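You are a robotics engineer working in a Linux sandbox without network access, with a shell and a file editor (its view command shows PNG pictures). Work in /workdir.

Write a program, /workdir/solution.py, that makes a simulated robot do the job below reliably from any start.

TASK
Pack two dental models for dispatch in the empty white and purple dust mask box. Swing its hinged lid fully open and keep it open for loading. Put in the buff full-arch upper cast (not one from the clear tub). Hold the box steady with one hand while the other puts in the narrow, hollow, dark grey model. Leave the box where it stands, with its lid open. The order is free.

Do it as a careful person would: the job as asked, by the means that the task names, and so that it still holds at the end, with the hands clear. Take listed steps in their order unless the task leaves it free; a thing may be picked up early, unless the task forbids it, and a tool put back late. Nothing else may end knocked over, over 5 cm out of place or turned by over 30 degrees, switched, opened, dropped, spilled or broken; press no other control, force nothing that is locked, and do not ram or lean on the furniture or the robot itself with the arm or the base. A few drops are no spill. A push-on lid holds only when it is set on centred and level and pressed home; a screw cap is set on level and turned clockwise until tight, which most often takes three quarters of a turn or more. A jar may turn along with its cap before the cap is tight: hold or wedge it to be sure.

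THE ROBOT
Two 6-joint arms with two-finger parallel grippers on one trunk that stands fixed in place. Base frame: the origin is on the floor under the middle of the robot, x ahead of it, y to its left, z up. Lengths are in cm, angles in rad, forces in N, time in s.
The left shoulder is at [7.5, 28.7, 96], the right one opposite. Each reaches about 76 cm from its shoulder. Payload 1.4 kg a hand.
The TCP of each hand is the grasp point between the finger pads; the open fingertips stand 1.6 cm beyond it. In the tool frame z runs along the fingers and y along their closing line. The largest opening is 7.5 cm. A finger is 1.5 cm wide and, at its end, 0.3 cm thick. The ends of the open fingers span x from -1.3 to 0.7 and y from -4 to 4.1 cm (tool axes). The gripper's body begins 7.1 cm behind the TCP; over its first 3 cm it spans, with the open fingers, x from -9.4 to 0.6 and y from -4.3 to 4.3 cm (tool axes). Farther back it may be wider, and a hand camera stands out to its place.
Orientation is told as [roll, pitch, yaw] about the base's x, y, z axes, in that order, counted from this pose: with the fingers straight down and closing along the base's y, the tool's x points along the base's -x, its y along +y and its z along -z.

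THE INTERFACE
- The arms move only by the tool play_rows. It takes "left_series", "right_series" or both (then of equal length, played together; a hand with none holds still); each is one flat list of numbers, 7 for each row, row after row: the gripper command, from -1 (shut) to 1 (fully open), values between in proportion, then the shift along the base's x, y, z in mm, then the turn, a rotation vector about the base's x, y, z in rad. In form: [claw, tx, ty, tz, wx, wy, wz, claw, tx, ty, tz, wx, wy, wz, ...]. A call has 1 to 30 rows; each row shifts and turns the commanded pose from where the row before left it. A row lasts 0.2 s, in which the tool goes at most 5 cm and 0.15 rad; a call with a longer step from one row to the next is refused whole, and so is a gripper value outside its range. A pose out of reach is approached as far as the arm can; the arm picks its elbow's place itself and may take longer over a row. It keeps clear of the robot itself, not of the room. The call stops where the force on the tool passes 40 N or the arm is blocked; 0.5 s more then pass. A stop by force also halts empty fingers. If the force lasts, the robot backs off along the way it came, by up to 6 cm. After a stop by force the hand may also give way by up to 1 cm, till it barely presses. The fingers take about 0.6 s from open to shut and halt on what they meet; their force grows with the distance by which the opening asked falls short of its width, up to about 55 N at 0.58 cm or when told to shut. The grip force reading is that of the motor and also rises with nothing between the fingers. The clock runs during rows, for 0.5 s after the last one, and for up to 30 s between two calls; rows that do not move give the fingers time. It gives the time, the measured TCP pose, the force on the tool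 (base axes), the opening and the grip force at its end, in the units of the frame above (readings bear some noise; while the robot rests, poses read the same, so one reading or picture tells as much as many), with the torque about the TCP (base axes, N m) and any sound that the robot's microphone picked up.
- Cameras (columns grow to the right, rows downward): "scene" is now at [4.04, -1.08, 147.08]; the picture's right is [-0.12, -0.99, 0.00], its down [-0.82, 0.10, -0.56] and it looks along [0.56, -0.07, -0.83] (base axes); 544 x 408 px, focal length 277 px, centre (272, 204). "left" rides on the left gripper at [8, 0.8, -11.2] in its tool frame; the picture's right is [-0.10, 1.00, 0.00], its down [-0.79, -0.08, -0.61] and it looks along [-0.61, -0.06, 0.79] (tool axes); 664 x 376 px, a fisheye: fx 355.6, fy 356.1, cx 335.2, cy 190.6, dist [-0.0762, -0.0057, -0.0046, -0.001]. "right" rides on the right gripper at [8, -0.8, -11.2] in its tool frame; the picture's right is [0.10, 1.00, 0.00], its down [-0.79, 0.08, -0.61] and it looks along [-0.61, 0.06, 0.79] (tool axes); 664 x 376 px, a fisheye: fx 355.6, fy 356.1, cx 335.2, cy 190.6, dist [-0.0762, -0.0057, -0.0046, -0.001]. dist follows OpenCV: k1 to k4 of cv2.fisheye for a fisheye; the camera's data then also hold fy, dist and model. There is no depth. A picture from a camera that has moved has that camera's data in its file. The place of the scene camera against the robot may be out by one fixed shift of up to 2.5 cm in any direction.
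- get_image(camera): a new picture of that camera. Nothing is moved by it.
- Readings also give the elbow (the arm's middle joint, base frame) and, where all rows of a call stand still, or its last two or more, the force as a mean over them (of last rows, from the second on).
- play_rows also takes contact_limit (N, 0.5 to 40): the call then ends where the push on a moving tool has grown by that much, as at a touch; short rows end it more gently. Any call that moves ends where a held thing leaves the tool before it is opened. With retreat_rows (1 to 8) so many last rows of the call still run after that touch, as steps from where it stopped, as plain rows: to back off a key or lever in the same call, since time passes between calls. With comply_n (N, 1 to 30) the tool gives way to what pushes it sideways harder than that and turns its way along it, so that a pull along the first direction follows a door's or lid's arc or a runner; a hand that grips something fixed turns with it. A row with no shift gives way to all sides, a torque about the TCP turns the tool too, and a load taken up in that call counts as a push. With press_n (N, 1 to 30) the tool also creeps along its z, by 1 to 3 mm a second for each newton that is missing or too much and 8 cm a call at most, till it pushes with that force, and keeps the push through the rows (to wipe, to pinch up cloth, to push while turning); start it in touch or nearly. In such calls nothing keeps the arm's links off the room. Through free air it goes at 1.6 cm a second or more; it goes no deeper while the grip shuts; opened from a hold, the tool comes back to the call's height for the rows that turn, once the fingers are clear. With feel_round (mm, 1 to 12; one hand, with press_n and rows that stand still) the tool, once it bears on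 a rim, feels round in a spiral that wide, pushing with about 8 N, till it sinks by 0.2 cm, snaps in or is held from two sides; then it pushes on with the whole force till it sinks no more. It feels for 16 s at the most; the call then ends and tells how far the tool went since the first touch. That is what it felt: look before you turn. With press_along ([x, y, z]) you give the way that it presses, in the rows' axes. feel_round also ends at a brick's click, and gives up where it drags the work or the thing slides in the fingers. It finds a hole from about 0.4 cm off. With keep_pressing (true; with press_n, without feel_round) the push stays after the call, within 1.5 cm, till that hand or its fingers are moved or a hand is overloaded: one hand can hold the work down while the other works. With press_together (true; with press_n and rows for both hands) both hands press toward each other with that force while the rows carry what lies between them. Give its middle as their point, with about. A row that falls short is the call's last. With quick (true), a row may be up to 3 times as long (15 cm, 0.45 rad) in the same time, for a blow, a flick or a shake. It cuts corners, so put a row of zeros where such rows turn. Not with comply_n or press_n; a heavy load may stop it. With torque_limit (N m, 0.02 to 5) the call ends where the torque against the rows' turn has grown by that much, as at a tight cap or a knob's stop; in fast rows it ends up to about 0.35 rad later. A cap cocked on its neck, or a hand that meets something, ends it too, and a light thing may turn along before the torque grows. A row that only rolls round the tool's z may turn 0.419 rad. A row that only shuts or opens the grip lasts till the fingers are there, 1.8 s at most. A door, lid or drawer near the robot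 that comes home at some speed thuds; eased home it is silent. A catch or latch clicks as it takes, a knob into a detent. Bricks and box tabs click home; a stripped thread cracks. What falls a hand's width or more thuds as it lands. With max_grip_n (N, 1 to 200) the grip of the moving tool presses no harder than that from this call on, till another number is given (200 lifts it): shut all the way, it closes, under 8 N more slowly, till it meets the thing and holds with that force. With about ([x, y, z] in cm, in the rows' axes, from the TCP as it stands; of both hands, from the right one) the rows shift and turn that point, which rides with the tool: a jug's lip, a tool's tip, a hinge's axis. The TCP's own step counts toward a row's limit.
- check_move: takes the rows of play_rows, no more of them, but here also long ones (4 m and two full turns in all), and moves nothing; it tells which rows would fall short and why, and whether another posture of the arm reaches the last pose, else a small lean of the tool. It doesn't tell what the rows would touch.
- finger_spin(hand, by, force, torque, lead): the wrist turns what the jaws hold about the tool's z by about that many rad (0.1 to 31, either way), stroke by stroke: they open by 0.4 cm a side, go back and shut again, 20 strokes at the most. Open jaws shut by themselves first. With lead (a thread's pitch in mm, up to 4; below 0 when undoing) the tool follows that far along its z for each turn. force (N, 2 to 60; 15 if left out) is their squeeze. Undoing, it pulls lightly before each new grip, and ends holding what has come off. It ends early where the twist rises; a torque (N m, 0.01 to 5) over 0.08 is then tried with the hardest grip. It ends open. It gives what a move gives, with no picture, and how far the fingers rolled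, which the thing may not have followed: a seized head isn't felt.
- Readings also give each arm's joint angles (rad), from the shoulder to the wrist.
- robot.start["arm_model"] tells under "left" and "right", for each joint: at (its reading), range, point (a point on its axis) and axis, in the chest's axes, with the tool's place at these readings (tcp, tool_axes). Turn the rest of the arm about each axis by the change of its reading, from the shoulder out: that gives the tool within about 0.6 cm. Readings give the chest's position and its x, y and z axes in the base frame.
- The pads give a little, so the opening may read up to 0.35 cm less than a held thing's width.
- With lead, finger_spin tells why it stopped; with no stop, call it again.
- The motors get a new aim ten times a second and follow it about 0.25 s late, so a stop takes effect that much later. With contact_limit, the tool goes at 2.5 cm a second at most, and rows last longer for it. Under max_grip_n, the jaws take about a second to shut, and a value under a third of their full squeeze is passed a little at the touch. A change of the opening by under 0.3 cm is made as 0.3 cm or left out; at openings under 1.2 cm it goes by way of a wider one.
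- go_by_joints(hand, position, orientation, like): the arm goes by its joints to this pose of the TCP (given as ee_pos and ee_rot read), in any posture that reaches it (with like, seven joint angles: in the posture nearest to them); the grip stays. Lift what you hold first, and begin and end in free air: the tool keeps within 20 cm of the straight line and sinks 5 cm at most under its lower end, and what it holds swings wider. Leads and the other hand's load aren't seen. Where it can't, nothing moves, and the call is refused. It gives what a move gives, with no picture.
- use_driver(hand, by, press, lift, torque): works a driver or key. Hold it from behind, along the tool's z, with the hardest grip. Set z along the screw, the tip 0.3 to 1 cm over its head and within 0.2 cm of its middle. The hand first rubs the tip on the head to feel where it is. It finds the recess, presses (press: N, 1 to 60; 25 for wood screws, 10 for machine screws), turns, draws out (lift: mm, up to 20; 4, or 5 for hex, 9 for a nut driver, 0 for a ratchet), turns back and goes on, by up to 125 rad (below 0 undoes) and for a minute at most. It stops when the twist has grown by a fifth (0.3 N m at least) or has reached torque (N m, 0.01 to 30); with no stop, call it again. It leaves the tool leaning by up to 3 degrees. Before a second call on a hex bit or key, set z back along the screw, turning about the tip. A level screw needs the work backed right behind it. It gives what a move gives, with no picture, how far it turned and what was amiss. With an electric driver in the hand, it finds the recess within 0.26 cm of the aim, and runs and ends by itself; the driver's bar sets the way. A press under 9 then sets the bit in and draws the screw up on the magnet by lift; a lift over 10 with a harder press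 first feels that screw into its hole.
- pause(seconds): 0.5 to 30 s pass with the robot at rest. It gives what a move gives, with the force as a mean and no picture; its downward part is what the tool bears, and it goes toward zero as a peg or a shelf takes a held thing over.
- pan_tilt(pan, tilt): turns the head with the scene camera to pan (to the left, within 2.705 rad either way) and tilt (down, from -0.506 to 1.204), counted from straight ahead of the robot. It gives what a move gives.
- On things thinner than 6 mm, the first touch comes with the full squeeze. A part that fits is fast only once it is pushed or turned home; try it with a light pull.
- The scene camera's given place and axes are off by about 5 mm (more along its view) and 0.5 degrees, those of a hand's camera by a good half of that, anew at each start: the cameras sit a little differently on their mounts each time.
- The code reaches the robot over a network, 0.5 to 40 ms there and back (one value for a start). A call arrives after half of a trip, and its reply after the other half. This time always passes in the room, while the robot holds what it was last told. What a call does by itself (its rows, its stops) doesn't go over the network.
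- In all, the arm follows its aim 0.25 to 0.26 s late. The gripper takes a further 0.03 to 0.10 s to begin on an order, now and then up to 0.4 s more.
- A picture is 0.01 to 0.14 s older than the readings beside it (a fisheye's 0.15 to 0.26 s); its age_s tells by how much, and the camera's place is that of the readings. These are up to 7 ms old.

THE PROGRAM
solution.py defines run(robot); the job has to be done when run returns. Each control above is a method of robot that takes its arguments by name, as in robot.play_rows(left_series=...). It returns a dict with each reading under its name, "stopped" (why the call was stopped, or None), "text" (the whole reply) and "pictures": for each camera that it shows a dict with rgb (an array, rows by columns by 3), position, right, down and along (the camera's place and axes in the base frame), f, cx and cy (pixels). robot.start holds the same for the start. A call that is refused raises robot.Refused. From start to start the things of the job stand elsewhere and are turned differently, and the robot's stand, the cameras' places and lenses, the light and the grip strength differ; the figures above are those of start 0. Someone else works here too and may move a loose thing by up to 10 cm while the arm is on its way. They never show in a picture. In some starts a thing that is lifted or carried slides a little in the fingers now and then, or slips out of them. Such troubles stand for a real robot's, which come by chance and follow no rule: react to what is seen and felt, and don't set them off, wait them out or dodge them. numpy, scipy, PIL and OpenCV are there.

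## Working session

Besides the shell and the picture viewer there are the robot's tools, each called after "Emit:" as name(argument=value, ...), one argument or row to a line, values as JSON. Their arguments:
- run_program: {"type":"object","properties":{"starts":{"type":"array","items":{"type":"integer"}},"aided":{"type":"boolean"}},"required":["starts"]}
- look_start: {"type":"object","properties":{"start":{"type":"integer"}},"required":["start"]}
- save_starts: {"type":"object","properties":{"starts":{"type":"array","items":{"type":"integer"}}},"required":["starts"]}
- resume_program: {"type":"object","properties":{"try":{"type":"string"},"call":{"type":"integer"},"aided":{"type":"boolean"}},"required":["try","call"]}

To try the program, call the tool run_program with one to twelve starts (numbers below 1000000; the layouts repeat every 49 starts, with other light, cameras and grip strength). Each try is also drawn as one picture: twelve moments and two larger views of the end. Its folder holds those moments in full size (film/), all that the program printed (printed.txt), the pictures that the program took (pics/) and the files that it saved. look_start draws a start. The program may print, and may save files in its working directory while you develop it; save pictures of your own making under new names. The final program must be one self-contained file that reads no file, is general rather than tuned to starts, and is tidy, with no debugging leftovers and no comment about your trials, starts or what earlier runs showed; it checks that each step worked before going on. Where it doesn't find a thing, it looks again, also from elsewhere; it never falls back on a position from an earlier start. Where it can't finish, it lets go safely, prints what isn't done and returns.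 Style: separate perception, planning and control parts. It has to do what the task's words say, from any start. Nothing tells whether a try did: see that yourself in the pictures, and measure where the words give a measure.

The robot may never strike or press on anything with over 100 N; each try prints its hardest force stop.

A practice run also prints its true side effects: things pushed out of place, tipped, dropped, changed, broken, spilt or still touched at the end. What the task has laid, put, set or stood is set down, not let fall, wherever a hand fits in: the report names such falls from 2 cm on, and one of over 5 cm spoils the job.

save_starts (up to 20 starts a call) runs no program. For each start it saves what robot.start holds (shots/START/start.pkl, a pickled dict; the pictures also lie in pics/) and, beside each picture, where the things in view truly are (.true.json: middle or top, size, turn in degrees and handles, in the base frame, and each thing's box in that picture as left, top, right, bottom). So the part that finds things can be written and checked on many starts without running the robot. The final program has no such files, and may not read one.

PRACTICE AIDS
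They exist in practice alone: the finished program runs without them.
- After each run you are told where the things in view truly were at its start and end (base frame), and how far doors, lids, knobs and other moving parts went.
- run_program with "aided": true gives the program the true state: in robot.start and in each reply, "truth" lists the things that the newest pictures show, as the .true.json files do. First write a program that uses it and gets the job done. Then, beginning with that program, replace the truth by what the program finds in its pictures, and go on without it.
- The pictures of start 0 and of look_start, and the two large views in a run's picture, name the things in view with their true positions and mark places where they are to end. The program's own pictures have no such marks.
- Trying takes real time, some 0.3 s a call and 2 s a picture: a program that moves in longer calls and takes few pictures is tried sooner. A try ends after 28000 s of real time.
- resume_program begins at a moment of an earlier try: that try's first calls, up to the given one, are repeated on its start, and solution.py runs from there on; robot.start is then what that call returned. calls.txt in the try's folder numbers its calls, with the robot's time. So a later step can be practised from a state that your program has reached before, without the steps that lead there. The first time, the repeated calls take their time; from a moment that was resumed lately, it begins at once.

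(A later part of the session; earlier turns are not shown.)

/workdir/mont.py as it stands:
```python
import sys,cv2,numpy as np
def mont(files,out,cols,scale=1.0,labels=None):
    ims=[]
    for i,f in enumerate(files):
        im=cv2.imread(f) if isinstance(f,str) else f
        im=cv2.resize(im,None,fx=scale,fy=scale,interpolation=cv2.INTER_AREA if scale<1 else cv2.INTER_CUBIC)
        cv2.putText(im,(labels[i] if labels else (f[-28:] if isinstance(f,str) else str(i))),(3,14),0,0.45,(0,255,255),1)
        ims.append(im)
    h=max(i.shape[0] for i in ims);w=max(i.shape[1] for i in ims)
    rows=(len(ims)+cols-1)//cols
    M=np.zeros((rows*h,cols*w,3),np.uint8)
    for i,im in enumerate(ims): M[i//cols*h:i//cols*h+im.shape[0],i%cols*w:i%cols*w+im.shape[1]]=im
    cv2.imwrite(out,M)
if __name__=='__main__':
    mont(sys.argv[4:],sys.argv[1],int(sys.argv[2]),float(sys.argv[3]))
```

```bash
cd /workdir; mkdir -p dev; cat > dev/base.py <<'E'
import numpy as np, cv2, pickle
from scipy.spatial.transform import Rotation as Rot
DOWN=np.diag([-1.,1.,-1.])
SIGN={'left':-1.,'right':1.}
BASE={'left':np.array([6.,30.,96.]),'right':np.array([6.,-30.,96.])}
WRIST=np.array([-4.4,0,-16.63])
LO=np.array([-2.583,-1.536,0.035,-1.536,0.035,-2.059]);HI=np.array([3.019,2.059,3.054,1.536,3.107,2.059])
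def rpy2R(r): return Rot.from_euler('xyz',r).as_matrix()@DOWN
def R2rpy(R): return Rot.from_matrix(R@DOWN).as_euler('xyz')
def unit(v): v=np.asarray(v,float); return v/np.linalg.norm(v,axis=-1,keepdims=True)
def ik(side,p,R):
    sg=SIGN[side];W=p+R@WRIST-BASE[side]
    az=np.arctan2(W[...,1],W[...,0]);c,s=np.cos(az),np.sin(az)
    z=R[...,2];zr=z[...,0]*c+z[...,1]*s
    lat=lambda v:-v[...,0]*s+v[...,1]*c
    e5=np.arctan2(z[...,2],zr)
    r=np.hypot(W[...,0],W[...,1])-2-7.4*np.cos(e5);h=W[...,2]-7.4*np.sin(e5)
    d=np.hypot(r,h)
    a=np.arccos(np.clip((26.4**2+d*d-25.225**2)/(2*26.4*d),-1,1));b=np.arccos(np.clip((25.225**2+d*d-26.4**2)/(2*25.225*d),-1,1))
    g=np.arctan2(h,r)
    q1=np.pi/2-(g+a);q3=1.811-q1-(g-b);q4=np.pi/2-q1-q3-e5
    q=np.stack([sg*az,q1,q3,q4,np.pi/2-sg*np.arcsin(np.clip(lat(z),-1,1)),sg*np.arctan2(lat(R[...,0]),lat(R[...,1]))],-1)
    return q,51.625-d
def fk(side,q):
    sg=SIGN[side];az=sg*q[0];er=np.array([np.cos(az),np.sin(az),0]);lat=np.array([-np.sin(az),np.cos(az),0]);up=np.array([0,0,1.])
    d=lambda e:er*np.cos(e)+up*np.sin(e)
    S=BASE[side]+2*er;E=S+26.4*d(np.pi/2-q[1]);J=E+25.225*d(1.811-q[1]-q[2]);e=d(np.pi/2-q[1]-q[2]-q[3]);W=J+7.4*e
    t=-sg*(q[4]-np.pi/2);z=e*np.cos(t)+lat*np.sin(t);y0=lat*np.cos(t)-e*np.sin(t);x0=np.cross(y0,z);r=sg*q[5]
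    y=y0*np.cos(r)+x0*-np.sin(r);x=np.cross(y,z);R=np.stack([x,y,z],1)
    return W-R@WRIST,R,(S,E,J,W)
def frame(z,x):
    z=unit(z);y=unit(np.cross(z,x));return np.stack([np.cross(y,z),y,z],-1)
def toolR(az,tilt,roll=0.,side=0.):
    """az: heading, tilt: outward lean, roll about the tool's z"""
    return Rot.from_euler('z',az).as_matrix()@Rot.from_euler('y',-tilt).as_matrix()@Rot.from_euler('x',side).as_matrix()@DOWN@Rot.from_euler('z',roll).as_matrix()
def camR(c): return np.stack([c['right'],c['down'],c['along']],1)
def project(c,P,pos=None,R=None):
    R=camR(c) if R is None else R;pos=np.asarray(c['position']) if pos is None else pos
    X=(np.asarray(P,float)-pos)@R
    if c.get('model')=='fisheye':
        r=np.hypot(X[...,0],X[...,1])+1e-9;t=np.arctan2(r,X[...,2]);k=c['dist'];t2=t*t
        td=t*(1+t2*(k[0]+t2*(k[1]+t2*(k[2]+t2*k[3]))))
        return np.stack([c['f']*td*X[...,0]/r+c['cx'],c['fy']*td*X[...,1]/r+c['cy']],-1)
    return np.stack([c['f']*X[...,0]/X[...,2]+c['cx'],c['f']*X[...,1]/X[...,2]+c['cy']],-1)
def rays(c,uv,R=None):
    R=camR(c) if R is None else R;uv=np.asarray(uv,float)
    x=(uv[...,0]-c['cx'])/c['f'];y=(uv[...,1]-c['cy'])/c.get('fy',c['f'])
    if c.get('model')=='fisheye':
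        td=np.hypot(x,y)+1e-9;t=td.copy();k=c['dist']
        for _ in range(12):
            t2=t*t;t=td/(1+t2*(k[0]+t2*(k[1]+t2*(k[2]+t2*k[3]))));t=np.clip(t,0,1.45)
        v=np.stack([np.sin(t)*x/td,np.sin(t)*y/td,np.cos(t)],-1)
    else: v=unit(np.stack([x,y,np.ones_like(x)],-1))
    return v@R.T
class Dev:
    def __init__(s,robot):
        s.r=robot;s.last=robot.start;s.grip={'left':1.,'right':1.};s.n=0;s.truth={}
        s.cmd={h:s.pose(h) for h in SIGN};s.note(robot.start)
    def note(s,o):
        s.last=o
        for t in o.get('truth',[]) or []:
            s.truth[t['name']]=t
    def pose(s,h): return np.array(s.last[h+'_ee_pos'],float),rpy2R(s.last[h+'_ee_rot'])
    def move(s,goals,step=3.,astep=.12,hold=0,**kw):
        n=1
        for h,(p,R) in goals.items():
            p0,R0=s.cmd[h];n=max(n,int(np.ceil(np.linalg.norm(p-p0)/step)),int(np.ceil(Rot.from_matrix(R@R0.T).magnitude()/astep)))
        rows={}
        for h,(p,R) in goals.items():
            p0,R0=s.cmd[h];rows[h]=[[s.grip[h],*((p-p0)*10/n),*(Rot.from_matrix(R@R0.T).as_rotvec()/n)]]*n+[[s.grip[h],0,0,0,0,0,0]]*hold
        for i in range(0,n+hold,30):
            o=s.r.play_rows(**{h+'_series':[float(x) for r in v[i:i+30] for x in r] for h,v in rows.items()},**kw);s.note(o)
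            if o['stopped']: break
        for h in goals:
            s.cmd[h]=goals[h] if not o['stopped'] else s.pose(h)
            p,R=s.pose(h);print('move',h,'goal',np.round(goals[h][0],2),'err',np.round(p-goals[h][0],2),np.round(np.degrees(Rot.from_matrix(R@goals[h][1].T).as_rotvec()),1),'F',o[h+'_ft_force'],'gap',o[h+'_finger_gap'],o['stopped'],list(o.get('pictures',{})))
        return o
    def snap(s,cam,tag=''):
        o=s.r.get_image(camera=cam)
        if 'left_ee_pos' in o: s.note(o)
        else:
            for t in o.get('truth',[]) or []: s.truth[t['name']]=t
        c=o['pictures'][cam];s.n+=1
        pickle.dump(dict(cam=c,name=cam,read={k:v for k,v in s.last.items() if k not in('pictures',)},truth=dict(s.truth)),open(f'snap{s.n:02d}_{cam}{tag}.pkl','wb'))
        return c
E
cat > dev/x1.py <<'E'
def run(robot):
    d=Dev(robot)
    print(type(robot.start.get('truth')), robot.start.get('truth'))
    d.move({'left':(np.array([22,45,105.]),toolR(.6,.2)),'right':(np.array([22,-45,105.]),toolR(-.6,.2))},hold=2)
    print(d.last['text'])
    o=robot.pan_tilt(pan=0,tilt=.9);print(o['text'],o.keys());d.note(o)
    d.snap('scene')
    b=d.truth['dust mask box'];c=np.array(b['centre'])
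    print(b)
    for h,sg in(('left',1),('right',-1)):
        az=np.arctan2(c[1]-30*sg,c[0]-6);e=np.array([np.cos(az),np.sin(az),0])
        for dist,z,tilt in((18,95,.3),(14,88,.5),(15,84,.75)):
            p=c-e*dist;p[2]=z
            print(ik(h,p,toolR(az,tilt)))
            d.move({h:(p,toolR(az,tilt))},hold=2)
            d.snap(h)
        d.snap('scene')
        p=p.copy();p[2]=100
        d.move({h:(p,toolR(az,tilt))})
        d.move({h:(np.array([22,45*sg,105.]),toolR(.6*sg,.2))})
E
cat dev/base.py dev/x1.py > solution.py
python3 - <<'E'
import sys;sys.path.insert(0,'/workdir/dev')
from base import *
d=pickle.load(open('/workdir/shots/3/start.pkl','rb'))
for h in SIGN:
    p=np.array(d[h+'_ee_pos']);R=rpy2R(d[h+'_ee_rot']);q,m=ik(h,p,R);print(q,d[h+'_joint angles'],m);print(fk(h,q)[0]-p,np.abs(fk(h,q)[1]-R).max())
    R=toolR(.3,.5,1,.3);q,m=ik(h,p,R);print(fk(h,q)[0]-p,np.abs(fk(h,q)[1]-R).max())
E
```

```text
[0.52353537 0.24647209 1.42701882 1.46661231 1.56819218 0.51953731] [0.524, 0.246, 0.0, 1.428, 1.466, 1.569, 0.52] 8.82076595538593
[ 0.00000000e+00 -5.32907052e-15  1.42108547e-14] 2.220446049250313e-16
[ 0.00000000e+00  7.10542736e-15 -1.42108547e-14] 3.3306690738754696e-16
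[0.49025831 0.18669555 1.50195679 1.45059486 1.56638057 0.48826348] [0.49, 0.187, 0.0, 1.503, 1.45, 1.567, 0.489] 9.931495162820468
[7.10542736e-15 0.00000000e+00 0.00000000e+00] 1.3964523981613297e-16
[ 1.06581410e-14 -1.77635684e-15 -1.42108547e-14] 3.3306690738754696e-16
```

Emit:
run_program(
  starts=[28],
  aided=true,
)

```text
start 28: the program ran to its end; ended at 30 s after 21 calls; force stops 0; side effects: none; picture: runs/004_start28/film.png
truly, at the start (base frame, cm): dust mask box lid middle [61.0, 4.0, 80.9], turned to -0.0 degrees (shut 0.0, open 110.0); buff upper cast middle [39.0, -7.7, 75.4], turned -5.0 degrees; dust mask box middle [61.0, 4.0, 77.4], turned -90.0 degrees; hollow printed model middle [43.3, 26.1, 75.4], turned 135.0 degrees; small base former middle [54.2, 28.7, 75.6], turned -90.0 degrees; white cast scrap middle [59.2, 35.6, 76.7], turned -66.0 degrees
truly, at the end (base frame, cm): dust mask box lid middle [61.0, 4.0, 80.9], turned to -0.0 degrees (shut 0.0, open 110.0); buff upper cast middle [39.0, -7.7, 75.4], turned -5.0 degrees; dust mask box middle [61.0, 4.0, 77.4], turned -90.0 degrees; hollow printed model middle [43.3, 26.1, 75.4], turned 135.0 degrees; handpiece middle [48.4, 54.8, 75.3], turned 53.0 degrees; collet ring middle [48.8, 54.4, 75.3], turned to 0.0 degrees (shut 0.0, open 60.0)
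truly, parts that move: dust mask box lid turns from 0 (shut) to 110 (open) degrees: -0 at the start, -0 to -0 on the way, -0 at the end; collet ring turns from 0 (shut) to 60 (open) degrees: 0 at the start, 0 to 0 on the way, 0 at the end
, tilt: [-0.002, 0.899] dict_keys(['stopped', 'text', 'time', 'left_ee_pos', 'left_ee_rot', 'left_ft_force', 'left_torque', 'left_finger_gap', 'left_grasp_force', 'left_joint angles', 'left_elbow', 'right_ee_pos', 'right_ee_rot', 'right_ft_force', 'right_torque', 'right_finger_gap', 'right_grasp_force', 'right_joint angles', 'right_elbow', 'chest position', 'chest axes', 'head pan, tilt', 'truth', 'pictures'])
{'name': 'dust mask box', 'centre': [61.0, 4.0, 77.4], 'size': [18.5, 9.2, 6.8], 'yaw': -90.0, 'tilt': 0, 'foot_top_z': [74.0, 80.8]}
(array([4.41592362e-01, 5.02437067e-01, 1.30381527e+00, 1.03534032e+00,
       1.57079633e+00, 5.55111512e-17]), np.float64(7.125796378451241))
move left goal [44.73 11.69 95.  ] err [-0.26  0.45  0.46] [ 0.  -0.3  0.5] F [-4.6, 1.6, -1.1] gap 7.5 None []
(array([ 0.44159236,  0.52154868,  1.5993347 ,  0.52070927,  1.57079633,
       -0.        ]), np.float64(11.461919219407761))
move left goal [48.34  9.98 88.  ] err [0.1  0.25 0.89] [-0.4 -0.6  0.3] F [0.1, -0.4, 1.3] gap 7.5 None []
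(array([ 0.44159236,  0.42086747,  2.05257539, -0.08185021,  1.57079633,
       -0.        ]), np.float64(19.77171842228024))
move left goal [47.44 10.41 84.  ] err [-0.06  0.21 -0.23] [0.3 0.8 0. ] F [4.3, -1.3, -0.5] gap 7.5 None []
move left goal [ 47.44  10.41 100.  ] err [ 0.05  0.24 -0.56] [0.2 0.7 0. ] F [0.7, 0.7, -3.3] gap 7.5 None []
move left goal [ 22.  45. 105.] err [-0.17  0.02  0.05] [ 0.  -0.4  0. ] F [-1.9, -3.6, -5.1] gap 7.5 None []
(array([5.53681322e-01, 6.84595302e-01, 1.01495094e+00, 1.14204641e+00,
       1.57079633e+00, 1.11022302e-16]), np.float64(3.8231254271444115))
move right goal [45.69 -5.46 95.  ] err [-0.05 -0.17  0.39] [ 0.  -0.7 -0.7] F [-6.8, -4.9, -2.4] gap 7.5 None []
(array([5.53681322e-01, 6.69515671e-01, 1.36141146e+00, 6.10665526e-01,
       1.57079633e+00, 1.66533454e-16]), np.float64(7.897559901656649))
move right goal [49.09 -3.36 88.  ] err [ 0.11 -0.02  0.62] [ 0.  -0.5 -0.5] F [2.1, -0.1, 1.1] gap 7.5 None []
(array([ 5.53681322e-01,  5.39532341e-01,  1.86308842e+00, -1.10281073e-02,
        1.57079633e+00,  5.55111512e-17]), np.float64(16.073397123414686))
move right goal [48.24 -3.89 84.  ] err [-0.02 -0.04 -0.31] [-0.4  0.6 -0.2] F [4.6, 3.0, -0.5] gap 7.5 None []
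move right goal [ 48.24  -3.89 100.  ] err [ 0.07 -0.06 -0.88] [-0.5  0.7 -0.2] F [-0.3, -0.9, -1.5] gap 7.5 None []
move right goal [ 22. -45. 105.] err [ 0.15  0.13 -0.27] [-0.  -0.3 -0.3] F [-0.9, 1.0, -1.6] gap 7.5 None []
```

```bash
cd /workdir; ls runs/004_start28 runs/004_start28/*/; head -c 1500 runs/004_start28/calls.txt; cat > snapm.py <<'E'
import sys,pickle,cv2,glob
from mont import mont
out,cols,scale=sys.argv[1],int(sys.argv[2]),float(sys.argv[3])
fs=sys.argv[4:]
mont([pickle.load(open(f,'rb'))['cam']['rgb'][...,::-1].copy() for f in fs],out,cols,scale,[f[-30:] for f in fs])
E
python3 snapm.py v/m.png 2 1.3 runs/004_start28/snap0{2,3,4,6,7,8}*.pkl
```

```text
runs/004_start28:
calls.txt
film
film.png
pics
printed.txt
snap01_scene.pkl
snap02_left.pkl
snap03_left.pkl
snap04_left.pkl
snap05_scene.pkl
snap06_right.pkl
snap07_right.pkl
snap08_right.pkl
snap09_scene.pkl
solution.py

runs/004_start28/film/:
00_0s.png
01_5s.png
02_5s.png
03_10s.png
04_12s.png
05_17s.png
06_17s.png
07_22s.png
08_24s.png
09_30s.png
10_30s.png
11_30s.png

runs/004_start28/pics/:
000_left.json
000_left.png
000_right.json
000_right.png
000_scene.json
000_scene.png
003_scene.json
003_scene.png
005_left.json
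005_left.png
008_left.json
008_left.png
010_left.json
010_left.png
011_scene.json
011_scene.png
016_right.json
016_right.png
019_right.json
019_right.png
021_right.json
021_right.png
022_scene.json
022_scene.png
1 3.5 s play_rows
2 4.8 s pan_tilt
3 4.8 s get_image
4 8.5 s play_rows
5 8.5 s get_image
6 10.1 s play_rows
7 10.1 s get_image
8 11.6 s play_rows
9 11.6 s get_image
10 11.6 s get_image
11 13.3 s play_rows
12 16.8 s play_rows
13 21.0 s play_rows
14 21.0 s get_image
15 22.5 s play_rows
16 22.5 s get_image
17 24.0 s play_rows
18 24.0 s get_image
19 24.0 s get_image
20 25.8 s play_rows
21 29.7 s play_rows
```

View /workdir/v/m.png

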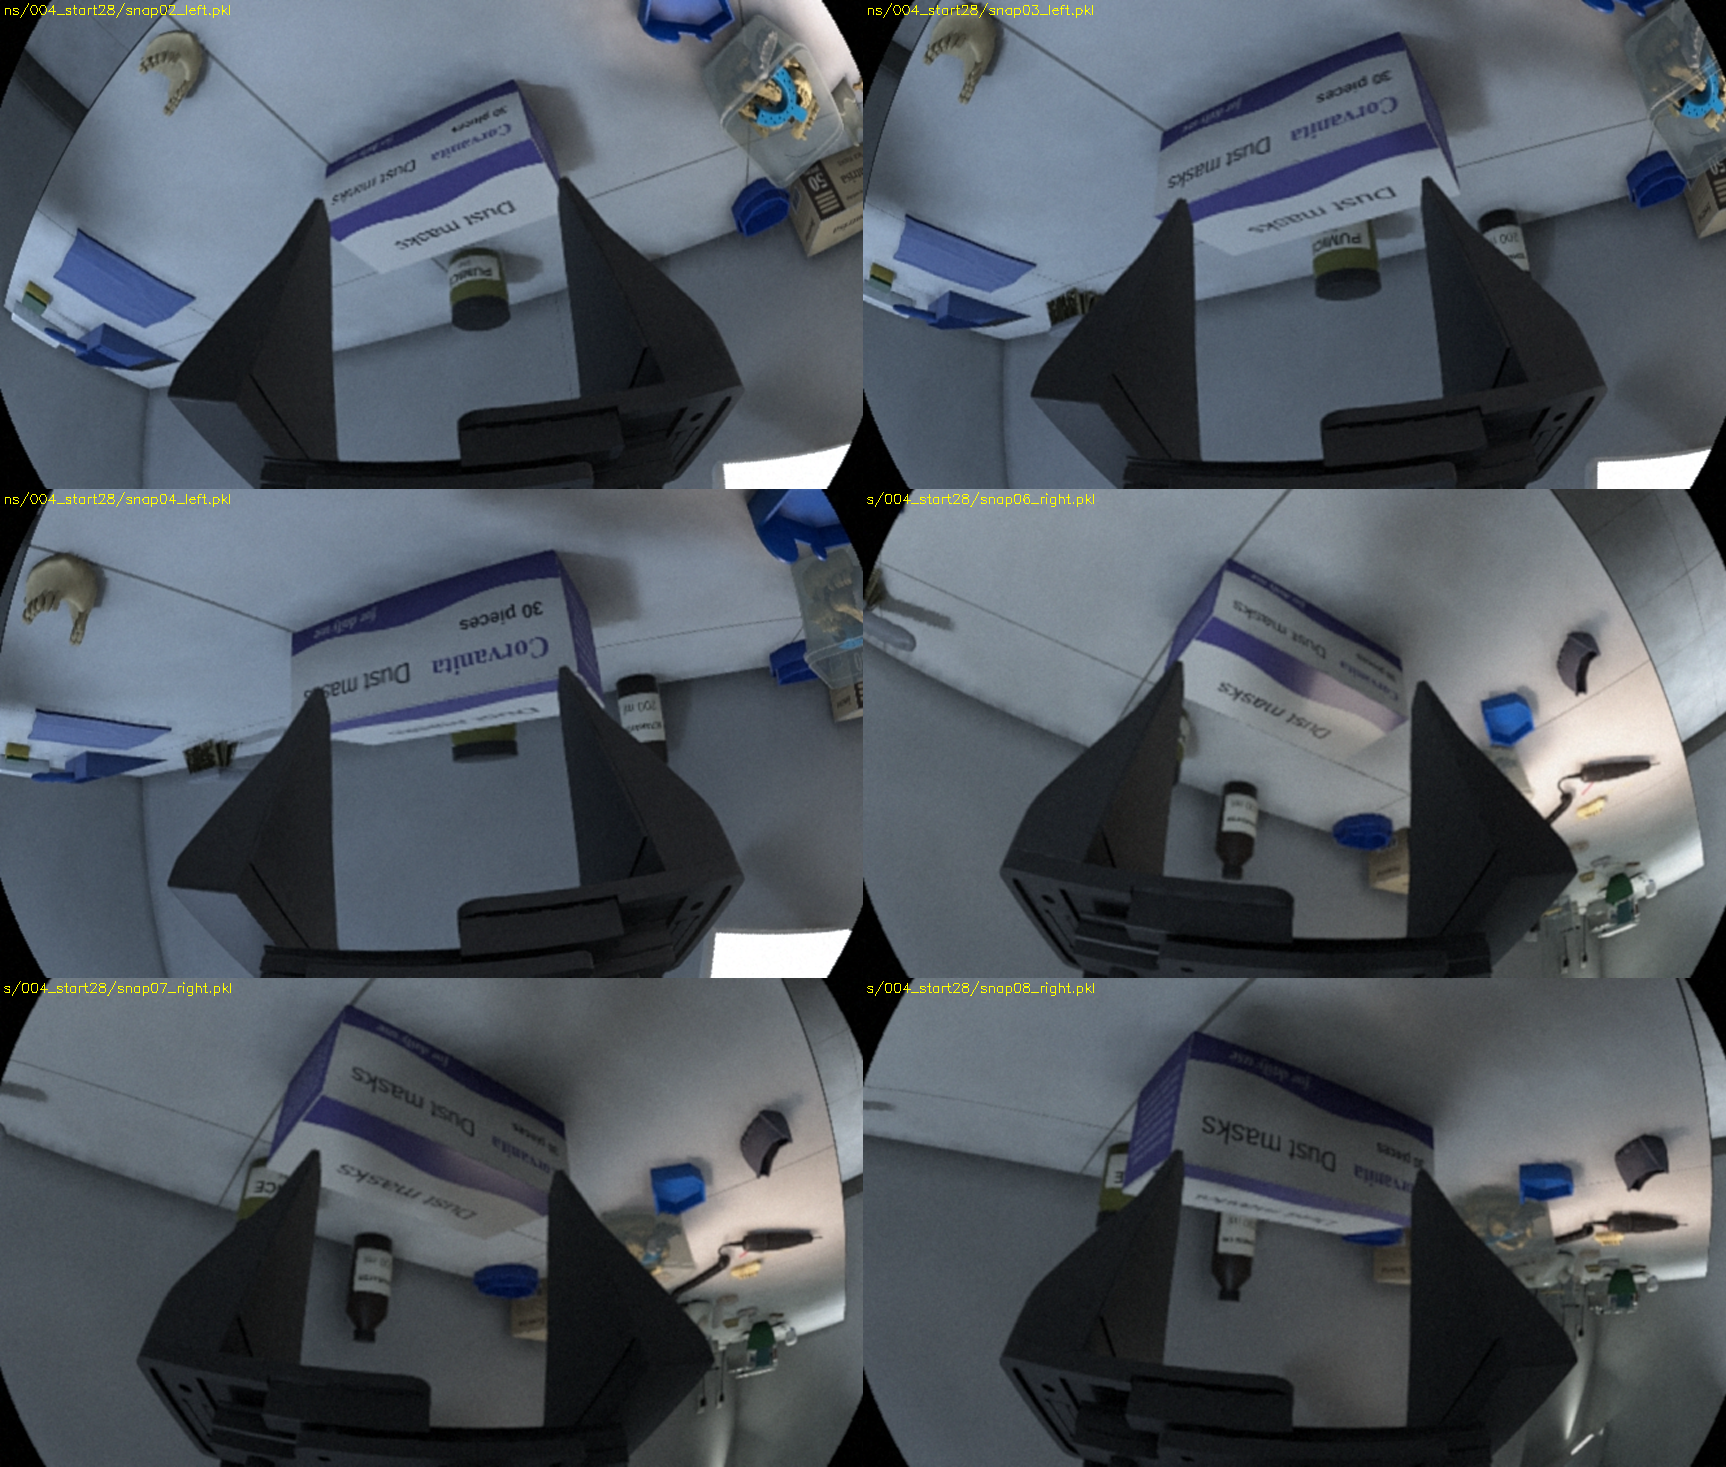

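View /workdir/runs/004_start28/film.png

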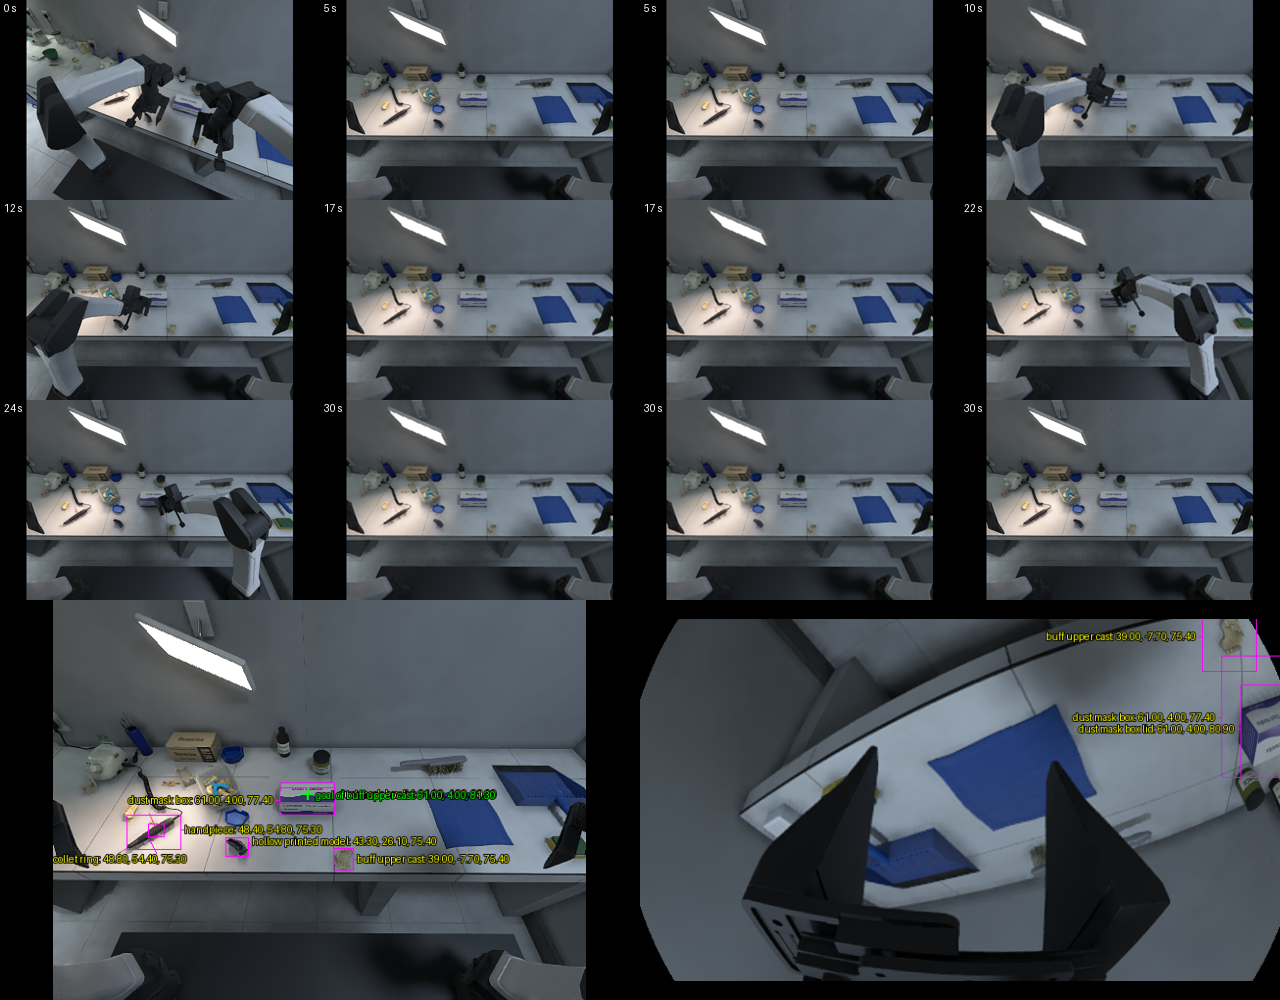

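```bash
cd /workdir; cat > crop.py <<'E'
import sys,pickle,cv2,numpy as np
from mont import mont
def load(f):
    return pickle.load(open(f,'rb'))['cam']['rgb'][...,::-1].copy() if f.endswith('pkl') else cv2.imread(f)
if __name__=='__main__':
    out,cols,scale,gain=sys.argv[1],int(sys.argv[2]),float(sys.argv[3]),float(sys.argv[4])
    ims=[];lab=[]
    for a in sys.argv[5:]:
        f,b=a.split(':');x0,y0,x1,y1=map(int,b.split(','))
        ims.append(np.clip(load(f)[y0:y1,x0:x1]*gain,0,255).astype(np.uint8));lab.append(f[-16:])
    mont(ims,out,cols,scale,lab)
E
R=runs/004_start28; python3 crop.py v/m.png 2 3.2 1.7 $R/snap04_left.pkl:200,30,480,210 $R/snap03_left.pkl:200,20,480,200 $R/snap08_right.pkl:180,30,460,210 $R/snap07_right.pkl:180,20,460,200
```

```text
(no output)
```

View /workdir/v/m.png

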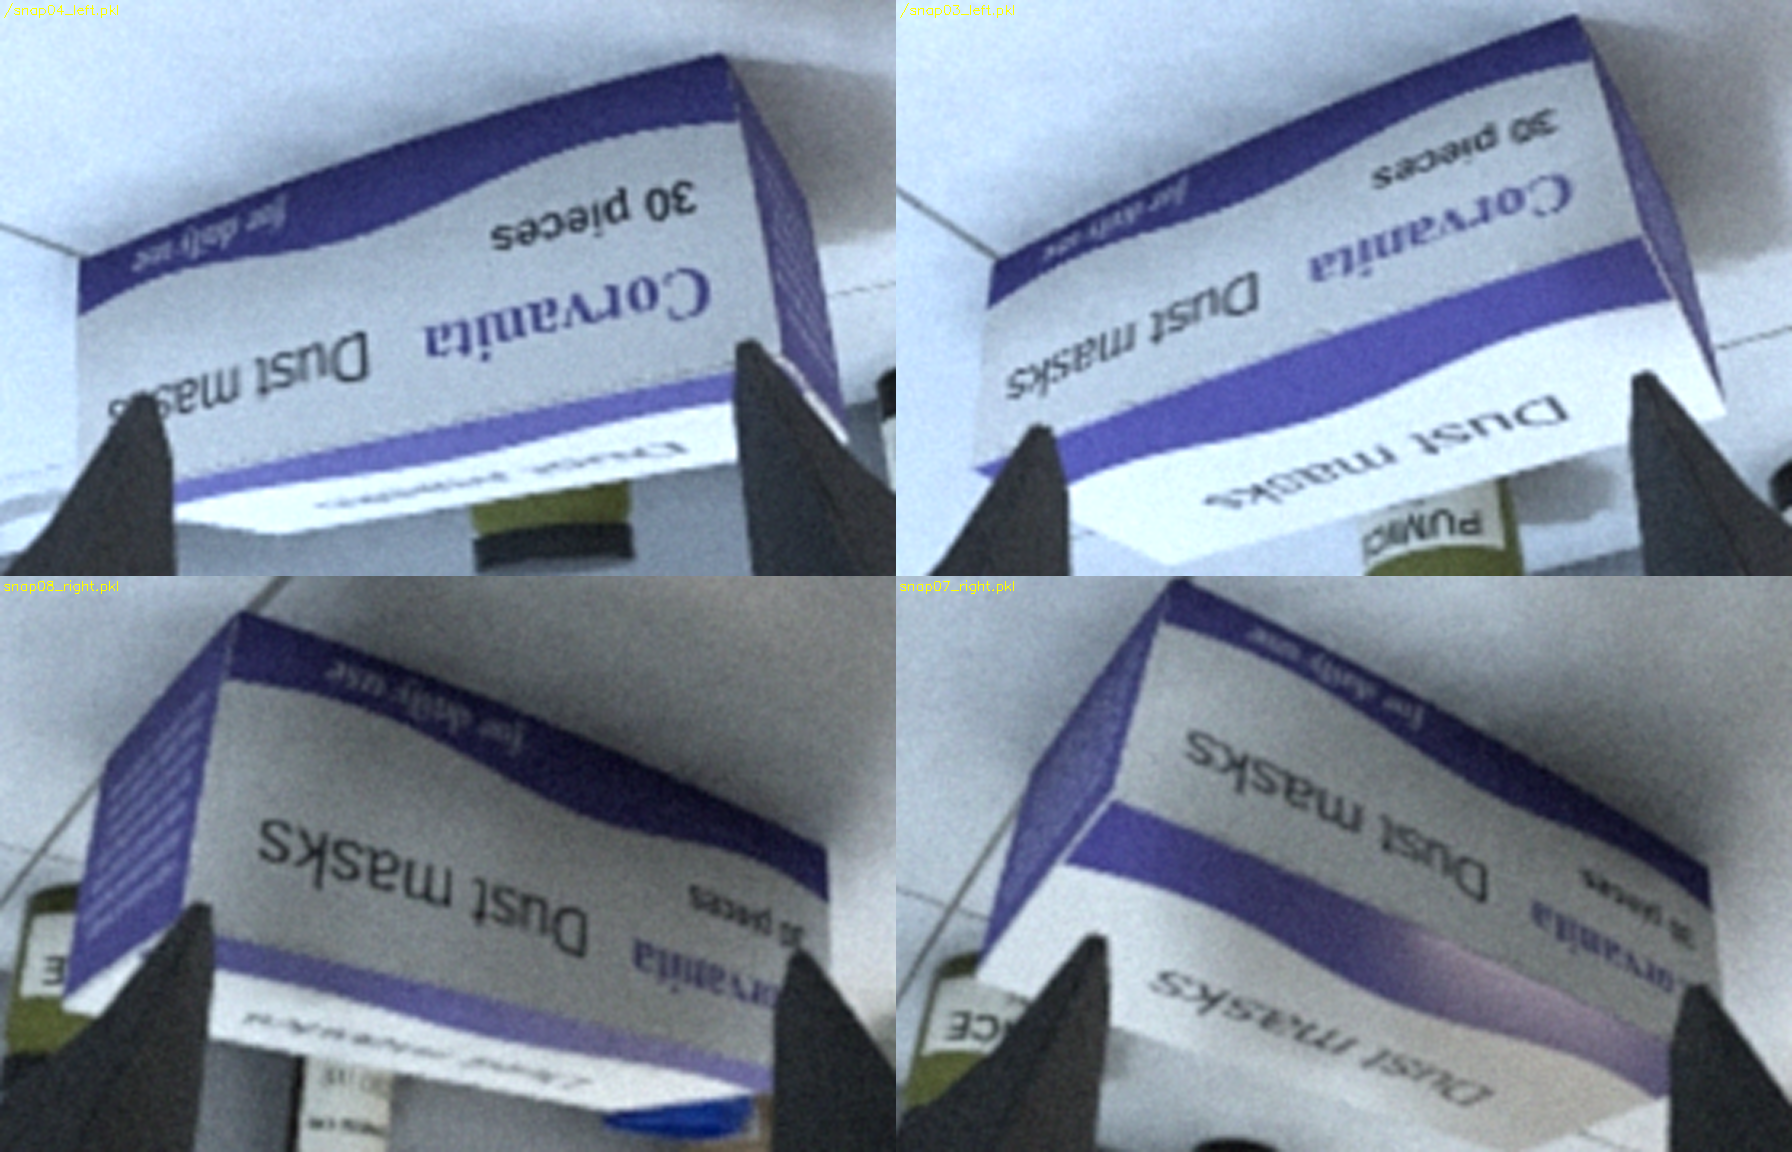

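```bash
cd /workdir; cat > dev/x2.py <<'E'
def run(robot):
    d=Dev(robot)
    d.move({'left':(np.array([22,45,105.]),toolR(.6,.2)),'right':(np.array([22,-45,105.]),toolR(-.6,.2))},hold=2)
    o=robot.pan_tilt(pan=0,tilt=.9);d.note(o)
    d.snap('scene')
    b=d.truth['dust mask box'];c=np.array(b['centre'])
    h='left'
    az=0
    d.move({h:(np.array([50,4,95.]),toolR(0,1.))},hold=2)
    for x,y,z,az,tilt in((56,4,84.5,0,1.),(61,4,84.5,0,1.),(64,4,84,0,1.),(63,4,85,0,1.15),(62,10,84.5,-.7,1.),(63,7,84.5,-1.1,1.)):
        p=np.array([x,y,z])
        print(ik(h,p,toolR(az,tilt)))
        d.move({h:(p,toolR(az,tilt))},hold=2)
        d.snap(h)
    d.snap('scene')
E
cat dev/base.py dev/x2.py > solution.py
```

```text
(no output)
```

Emit:
run_program(
  starts=[28],
  aided=true,
)

```text
start 28: the program ran to its end; ended at 19 s after 17 calls; force stops 0; side effects: none; picture: runs/005_start28/film.png
truly, at the start (base frame, cm): dust mask box lid middle [61.0, 4.0, 80.9], turned to -0.0 degrees (shut 0.0, open 110.0); buff upper cast middle [39.0, -7.7, 75.4], turned -5.0 degrees; dust mask box middle [61.0, 4.0, 77.4], turned -90.0 degrees; hollow printed model middle [43.3, 26.1, 75.4], turned 135.0 degrees; small base former middle [54.2, 28.7, 75.6], turned -90.0 degrees; white cast scrap middle [59.2, 35.6, 76.7], turned -66.0 degrees
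truly, at the end (base frame, cm): dust mask box lid middle [61.0, 4.0, 80.9], turned to -0.0 degrees (shut 0.0, open 110.0); buff upper cast middle [39.0, -7.7, 75.4], turned -5.0 degrees; dust mask box middle [61.0, 4.0, 77.4], turned -90.0 degrees; hollow printed model middle [43.3, 26.1, 75.4], turned 135.0 degrees; pumice jar lid middle [79.0, -1.0, 81.1], turned -90.0 degrees; pumice jar middle [79.0, -1.0, 77.7], turned -90.0 degrees; small base former middle [54.2, 28.7, 75.6], turned -90.0 degrees; yellow cast scrap middle [64.5, 32.4, 77.8], turned -130.0 degrees; separator bottle cap middle [88.5, 15.0, 86.6], turned -90.0 degrees; separator bottle middle [88.5, 15.0, 80.5], turned -90.0 degrees; yellow upper cast middle [63.5, 33.3, 75.7], turned 33.0 degrees; yellow cast scrap middle [62.8, 34.5, 77.4], turned -121.0 degrees; white cast scrap middle [59.2, 35.6, 76.7], turned -66.0 degrees; blue impression tray middle [65.1, 37.1, 78.2], turned 139.0 degrees; clear tub middle [65.4, 36.5, 77.4], turned -148.0 degrees; medium base former middle [86.1, 37.2, 75.7], turned -82.0 degrees
truly, parts that move: dust mask box lid turns from 0 (shut) to 110 (open) degrees: -0 at the start, -0 to -0 on the way, -0 at the end; collet ring turns from 0 (shut) to 60 (open) degrees: 0 at the start, 0 to 0 on the way, 0 at the end
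move left goal [ 22.  45. 105.] err [-0.13 -0.04 -0.08] [ 0.2  0.7 -0.1] F [-1.7, -2.9, -2.6] gap 7.5 None []
move right goal [ 22. -45. 105.] err [-0.23  0.34 -0.03] [ 0.2  0.5 -0.1] F [0.2, 2.0, -0.5] gap 7.5 None []
move left goal [50.  4. 95.] err [-0.26  0.53  0.08] [-0.1  0.4  0.3] F [-3.2, 2.2, 0.3] gap 7.5 None []
(array([ 0.59537703,  0.72652973,  1.67335892, -0.1694493 ,  2.06225742,
        0.35084409]), np.float64(12.689107302363631))
move left goal [56.   4.  84.5] err [-0.43  0.14  0.23] [0.3 0.2 0.4] F [-4.4, 2.7, 1.0] gap 7.5 None []
(array([ 0.53990748,  0.86905753,  1.41176857, -0.06744299,  2.01813071,
        0.31315092]), np.float64(8.602027827478558))
move left goal [61.   4.  84.5] err [-0.15  0.02  0.7 ] [-0.3 -0.8  0.4] F [-4.6, 3.4, 1.4] gap 7.5 None []
(array([5.10900934e-01, 9.78947392e-01, 1.22478676e+00, 1.59988085e-03,
       1.99483903e+00, 2.94080599e-01]), np.float64(6.126971679940645))
move left goal [64  4 84] err [-0.01 -0.07  0.65] [-0.3 -0.8  0.4] F [-7.1, 3.7, 2.0] gap 7.5 None []
(array([ 0.53753444,  0.90103635,  1.45883773, -0.30876913,  2.05709076,
        0.2388446 ]), np.float64(9.285141972079288))
move left goal [63  4 85] err [-0.11  0.4  -1.17] [0.3 1.6 0.2] F [4.3, -2.7, -1.8] gap 7.5 None []
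(array([ 0.25966019,  0.8038197 ,  1.54166948, -0.15741799,  1.20394892,
       -0.24929222]), np.float64(10.543916204313625))
move left goal [62.  10.  84.5] err [-0.27  0.03 -0.59] [-0.   0.7  0.4] F [-1.4, 0.4, -2.8] gap 7.5 None []
(array([ 0.23978166,  0.99104225,  1.14616524,  0.21112279,  0.87912879,
       -0.5606594 ]), np.float64(5.203710179089825))
move left goal [63.   7.  84.5] err [-0.04 -0.15  0.48] [ 0.  -0.7  0.3] F [-6.0, 1.1, 0.0] gap 7.5 None []
```

```bash
cd /workdir; R=runs/005_start28; python3 crop.py v/m.png 2 1.3 1.6 $R/snap0{3,4,6,7}_left.pkl:0,0,664,376
```

```text
(no output)
```

View /workdir/v/m.png

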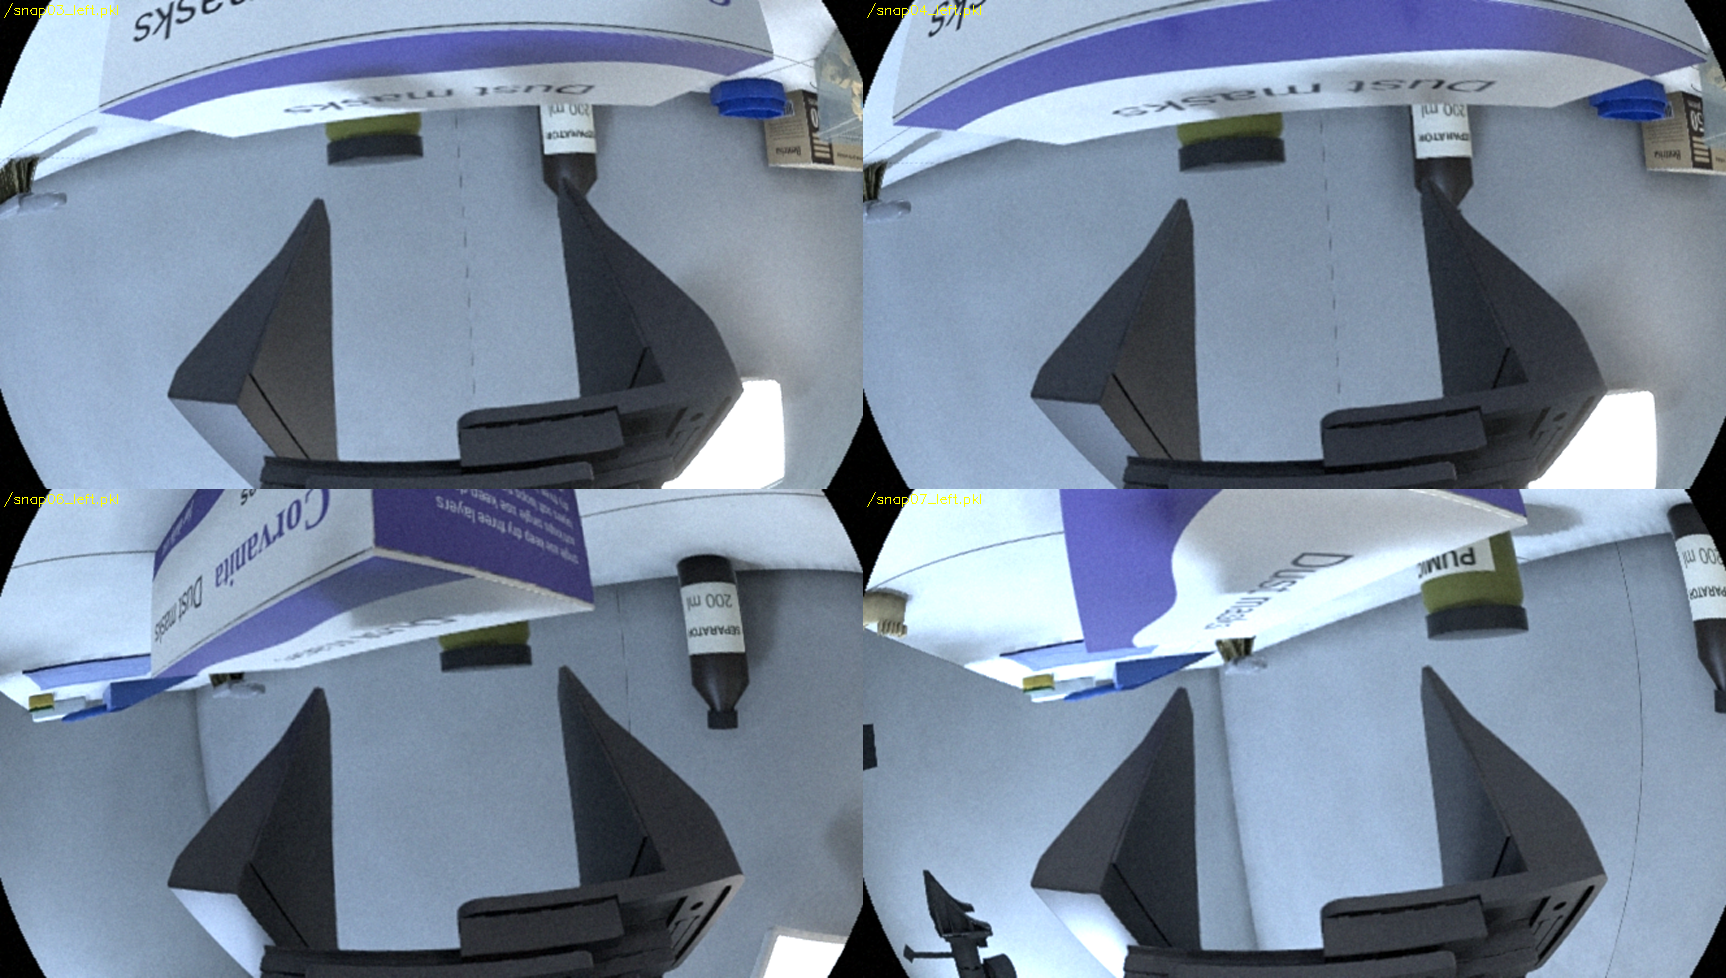

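```bash
cd /workdir; cat > tex0.py <<'E'
import sys;sys.path.insert(0,'dev')
from base import *
from scipy.optimize import least_squares
from mont import mont
np.set_printoptions(precision=2,suppress=True)
def fit(f,pts):
    S=pickle.load(open(f,'rb'));c=S['cam'];b=S['truth']['dust mask box']
    Rb=Rot.from_euler('z',b['yaw'],degrees=True).as_matrix();ob=np.array([*b['centre'][:2],74])
    P=np.array([p[:3] for p in pts])@Rb.T+ob;uv=np.array([p[3:] for p in pts])
    def res(x): return (project(c,P,c['position']+x[:3],Rot.from_rotvec(x[3:]).as_matrix()@camR(c))-uv).ravel()
    r=least_squares(res,np.zeros(6));x=r.x;print(f,x[:3],np.degrees(x[3:]),np.abs(r.fun).max())
    pos,R=c['position']+x[:3],Rot.from_rotvec(x[3:]).as_matrix()@camR(c)
    h=S['name'];p,Rt=np.array(S['read'][h+'_ee_pos']),rpy2R(S['read'][h+'_ee_rot'])
    print(' tcp err',pos+Rot.from_rotvec(x[3:]).apply(p-c['position'])-p)
    def face(o,u,v,w,hh,k=40):
        a,bb=np.meshgrid((np.arange(int((w+1)*k))+.5)/k-.5,(np.arange(int((hh+1)*k))+.5)/k-.5)
        Q=(np.array(o)+a[...,None]*np.array(u)+bb[...,None]*np.array(v))@Rb.T+ob
        m=project(c,Q,pos,R).astype(np.float32)
        return np.clip(cv2.remap(c['rgb'][...,::-1].copy(),m[...,0],m[...,1],cv2.INTER_CUBIC)*1.5,0,255).astype(np.uint8)
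    return face
f=fit('runs/004_start28/snap03_left.pkl',[(-9.25,-4.6,0,412.3,23.9),(9.25,-4.6,0,230.8,100.8),(-9.25,-4.6,6.9,432.6,93.6),(9.25,-4.6,6.9,224.2,165.4),(-9.25,4.6,6.9,458.9,147.6),(9.25,4.6,6.9,285.8,195.1)])
a=f((-9.25,-4.6,6.9),(1,0,0),(0,0,-1),18.5,6.9);b=f((-9.25,4.6,6.9),(1,0,0),(0,-1,0),18.5,9.2)
mont([a,b],'v/m.png',2)
E
python3 tex0.py
```

```text
runs/004_start28/snap03_left.pkl [-0.25 -0.49 -0.5 ] [-0.27 -2.09  0.48] 0.6861360284965485
 tcp err [ 0.01 -0.43 -0.07]
```

View /workdir/v/m.png

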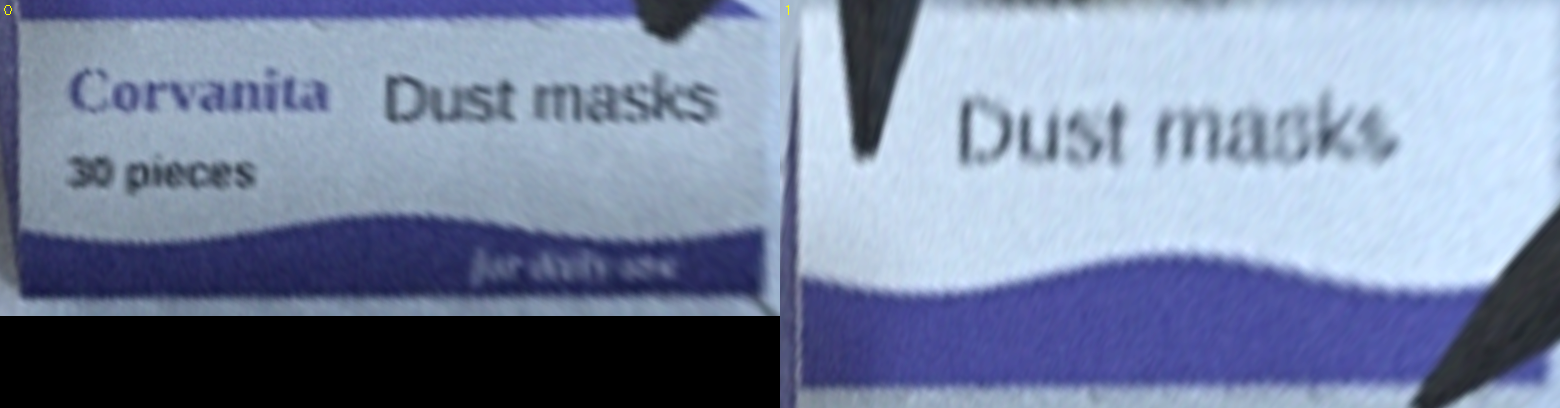

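```bash
cd /workdir; cat > dev/x3.py <<'E'
def run(robot):
    d=Dev(robot)
    d.move({'left':(np.array([30,25,100.]),toolR(0,.6)),'right':(np.array([35,-25,100.]),toolR(.6,.6))})
    d.grip['left']=-1
    R=toolR(0,.9);z=R[:,2]
    d.move({'left':(np.array([50,4,90.]),R),'right':(np.array([54,-12,88.]),toolR(1.3,.6))},hold=2)
    def tip(x,zz,**kw):
        d.move({'left':(np.array([x,4,zz])-1.6*z,R)},step=.2,**kw)
        d.snap('right');b=d.truth['dust mask box'];print('   ',b['centre'],b['yaw'],b['tilt'],d.truth['dust mask box lid']['now'])
    d.move({'left':(np.array([55,4,79.5])-1.6*z,R)},hold=2)
    d.snap('left')
    tip(56,79.5);tip(56.6,79.7);tip(57.0,80.4);tip(57.4,81.1);tip(57.8,81.8);tip(58.2,82.5);tip(58.6,83.5)
    d.snap('left')
E
cat dev/base.py dev/x3.py > solution.py
```

```text
(no output)
```

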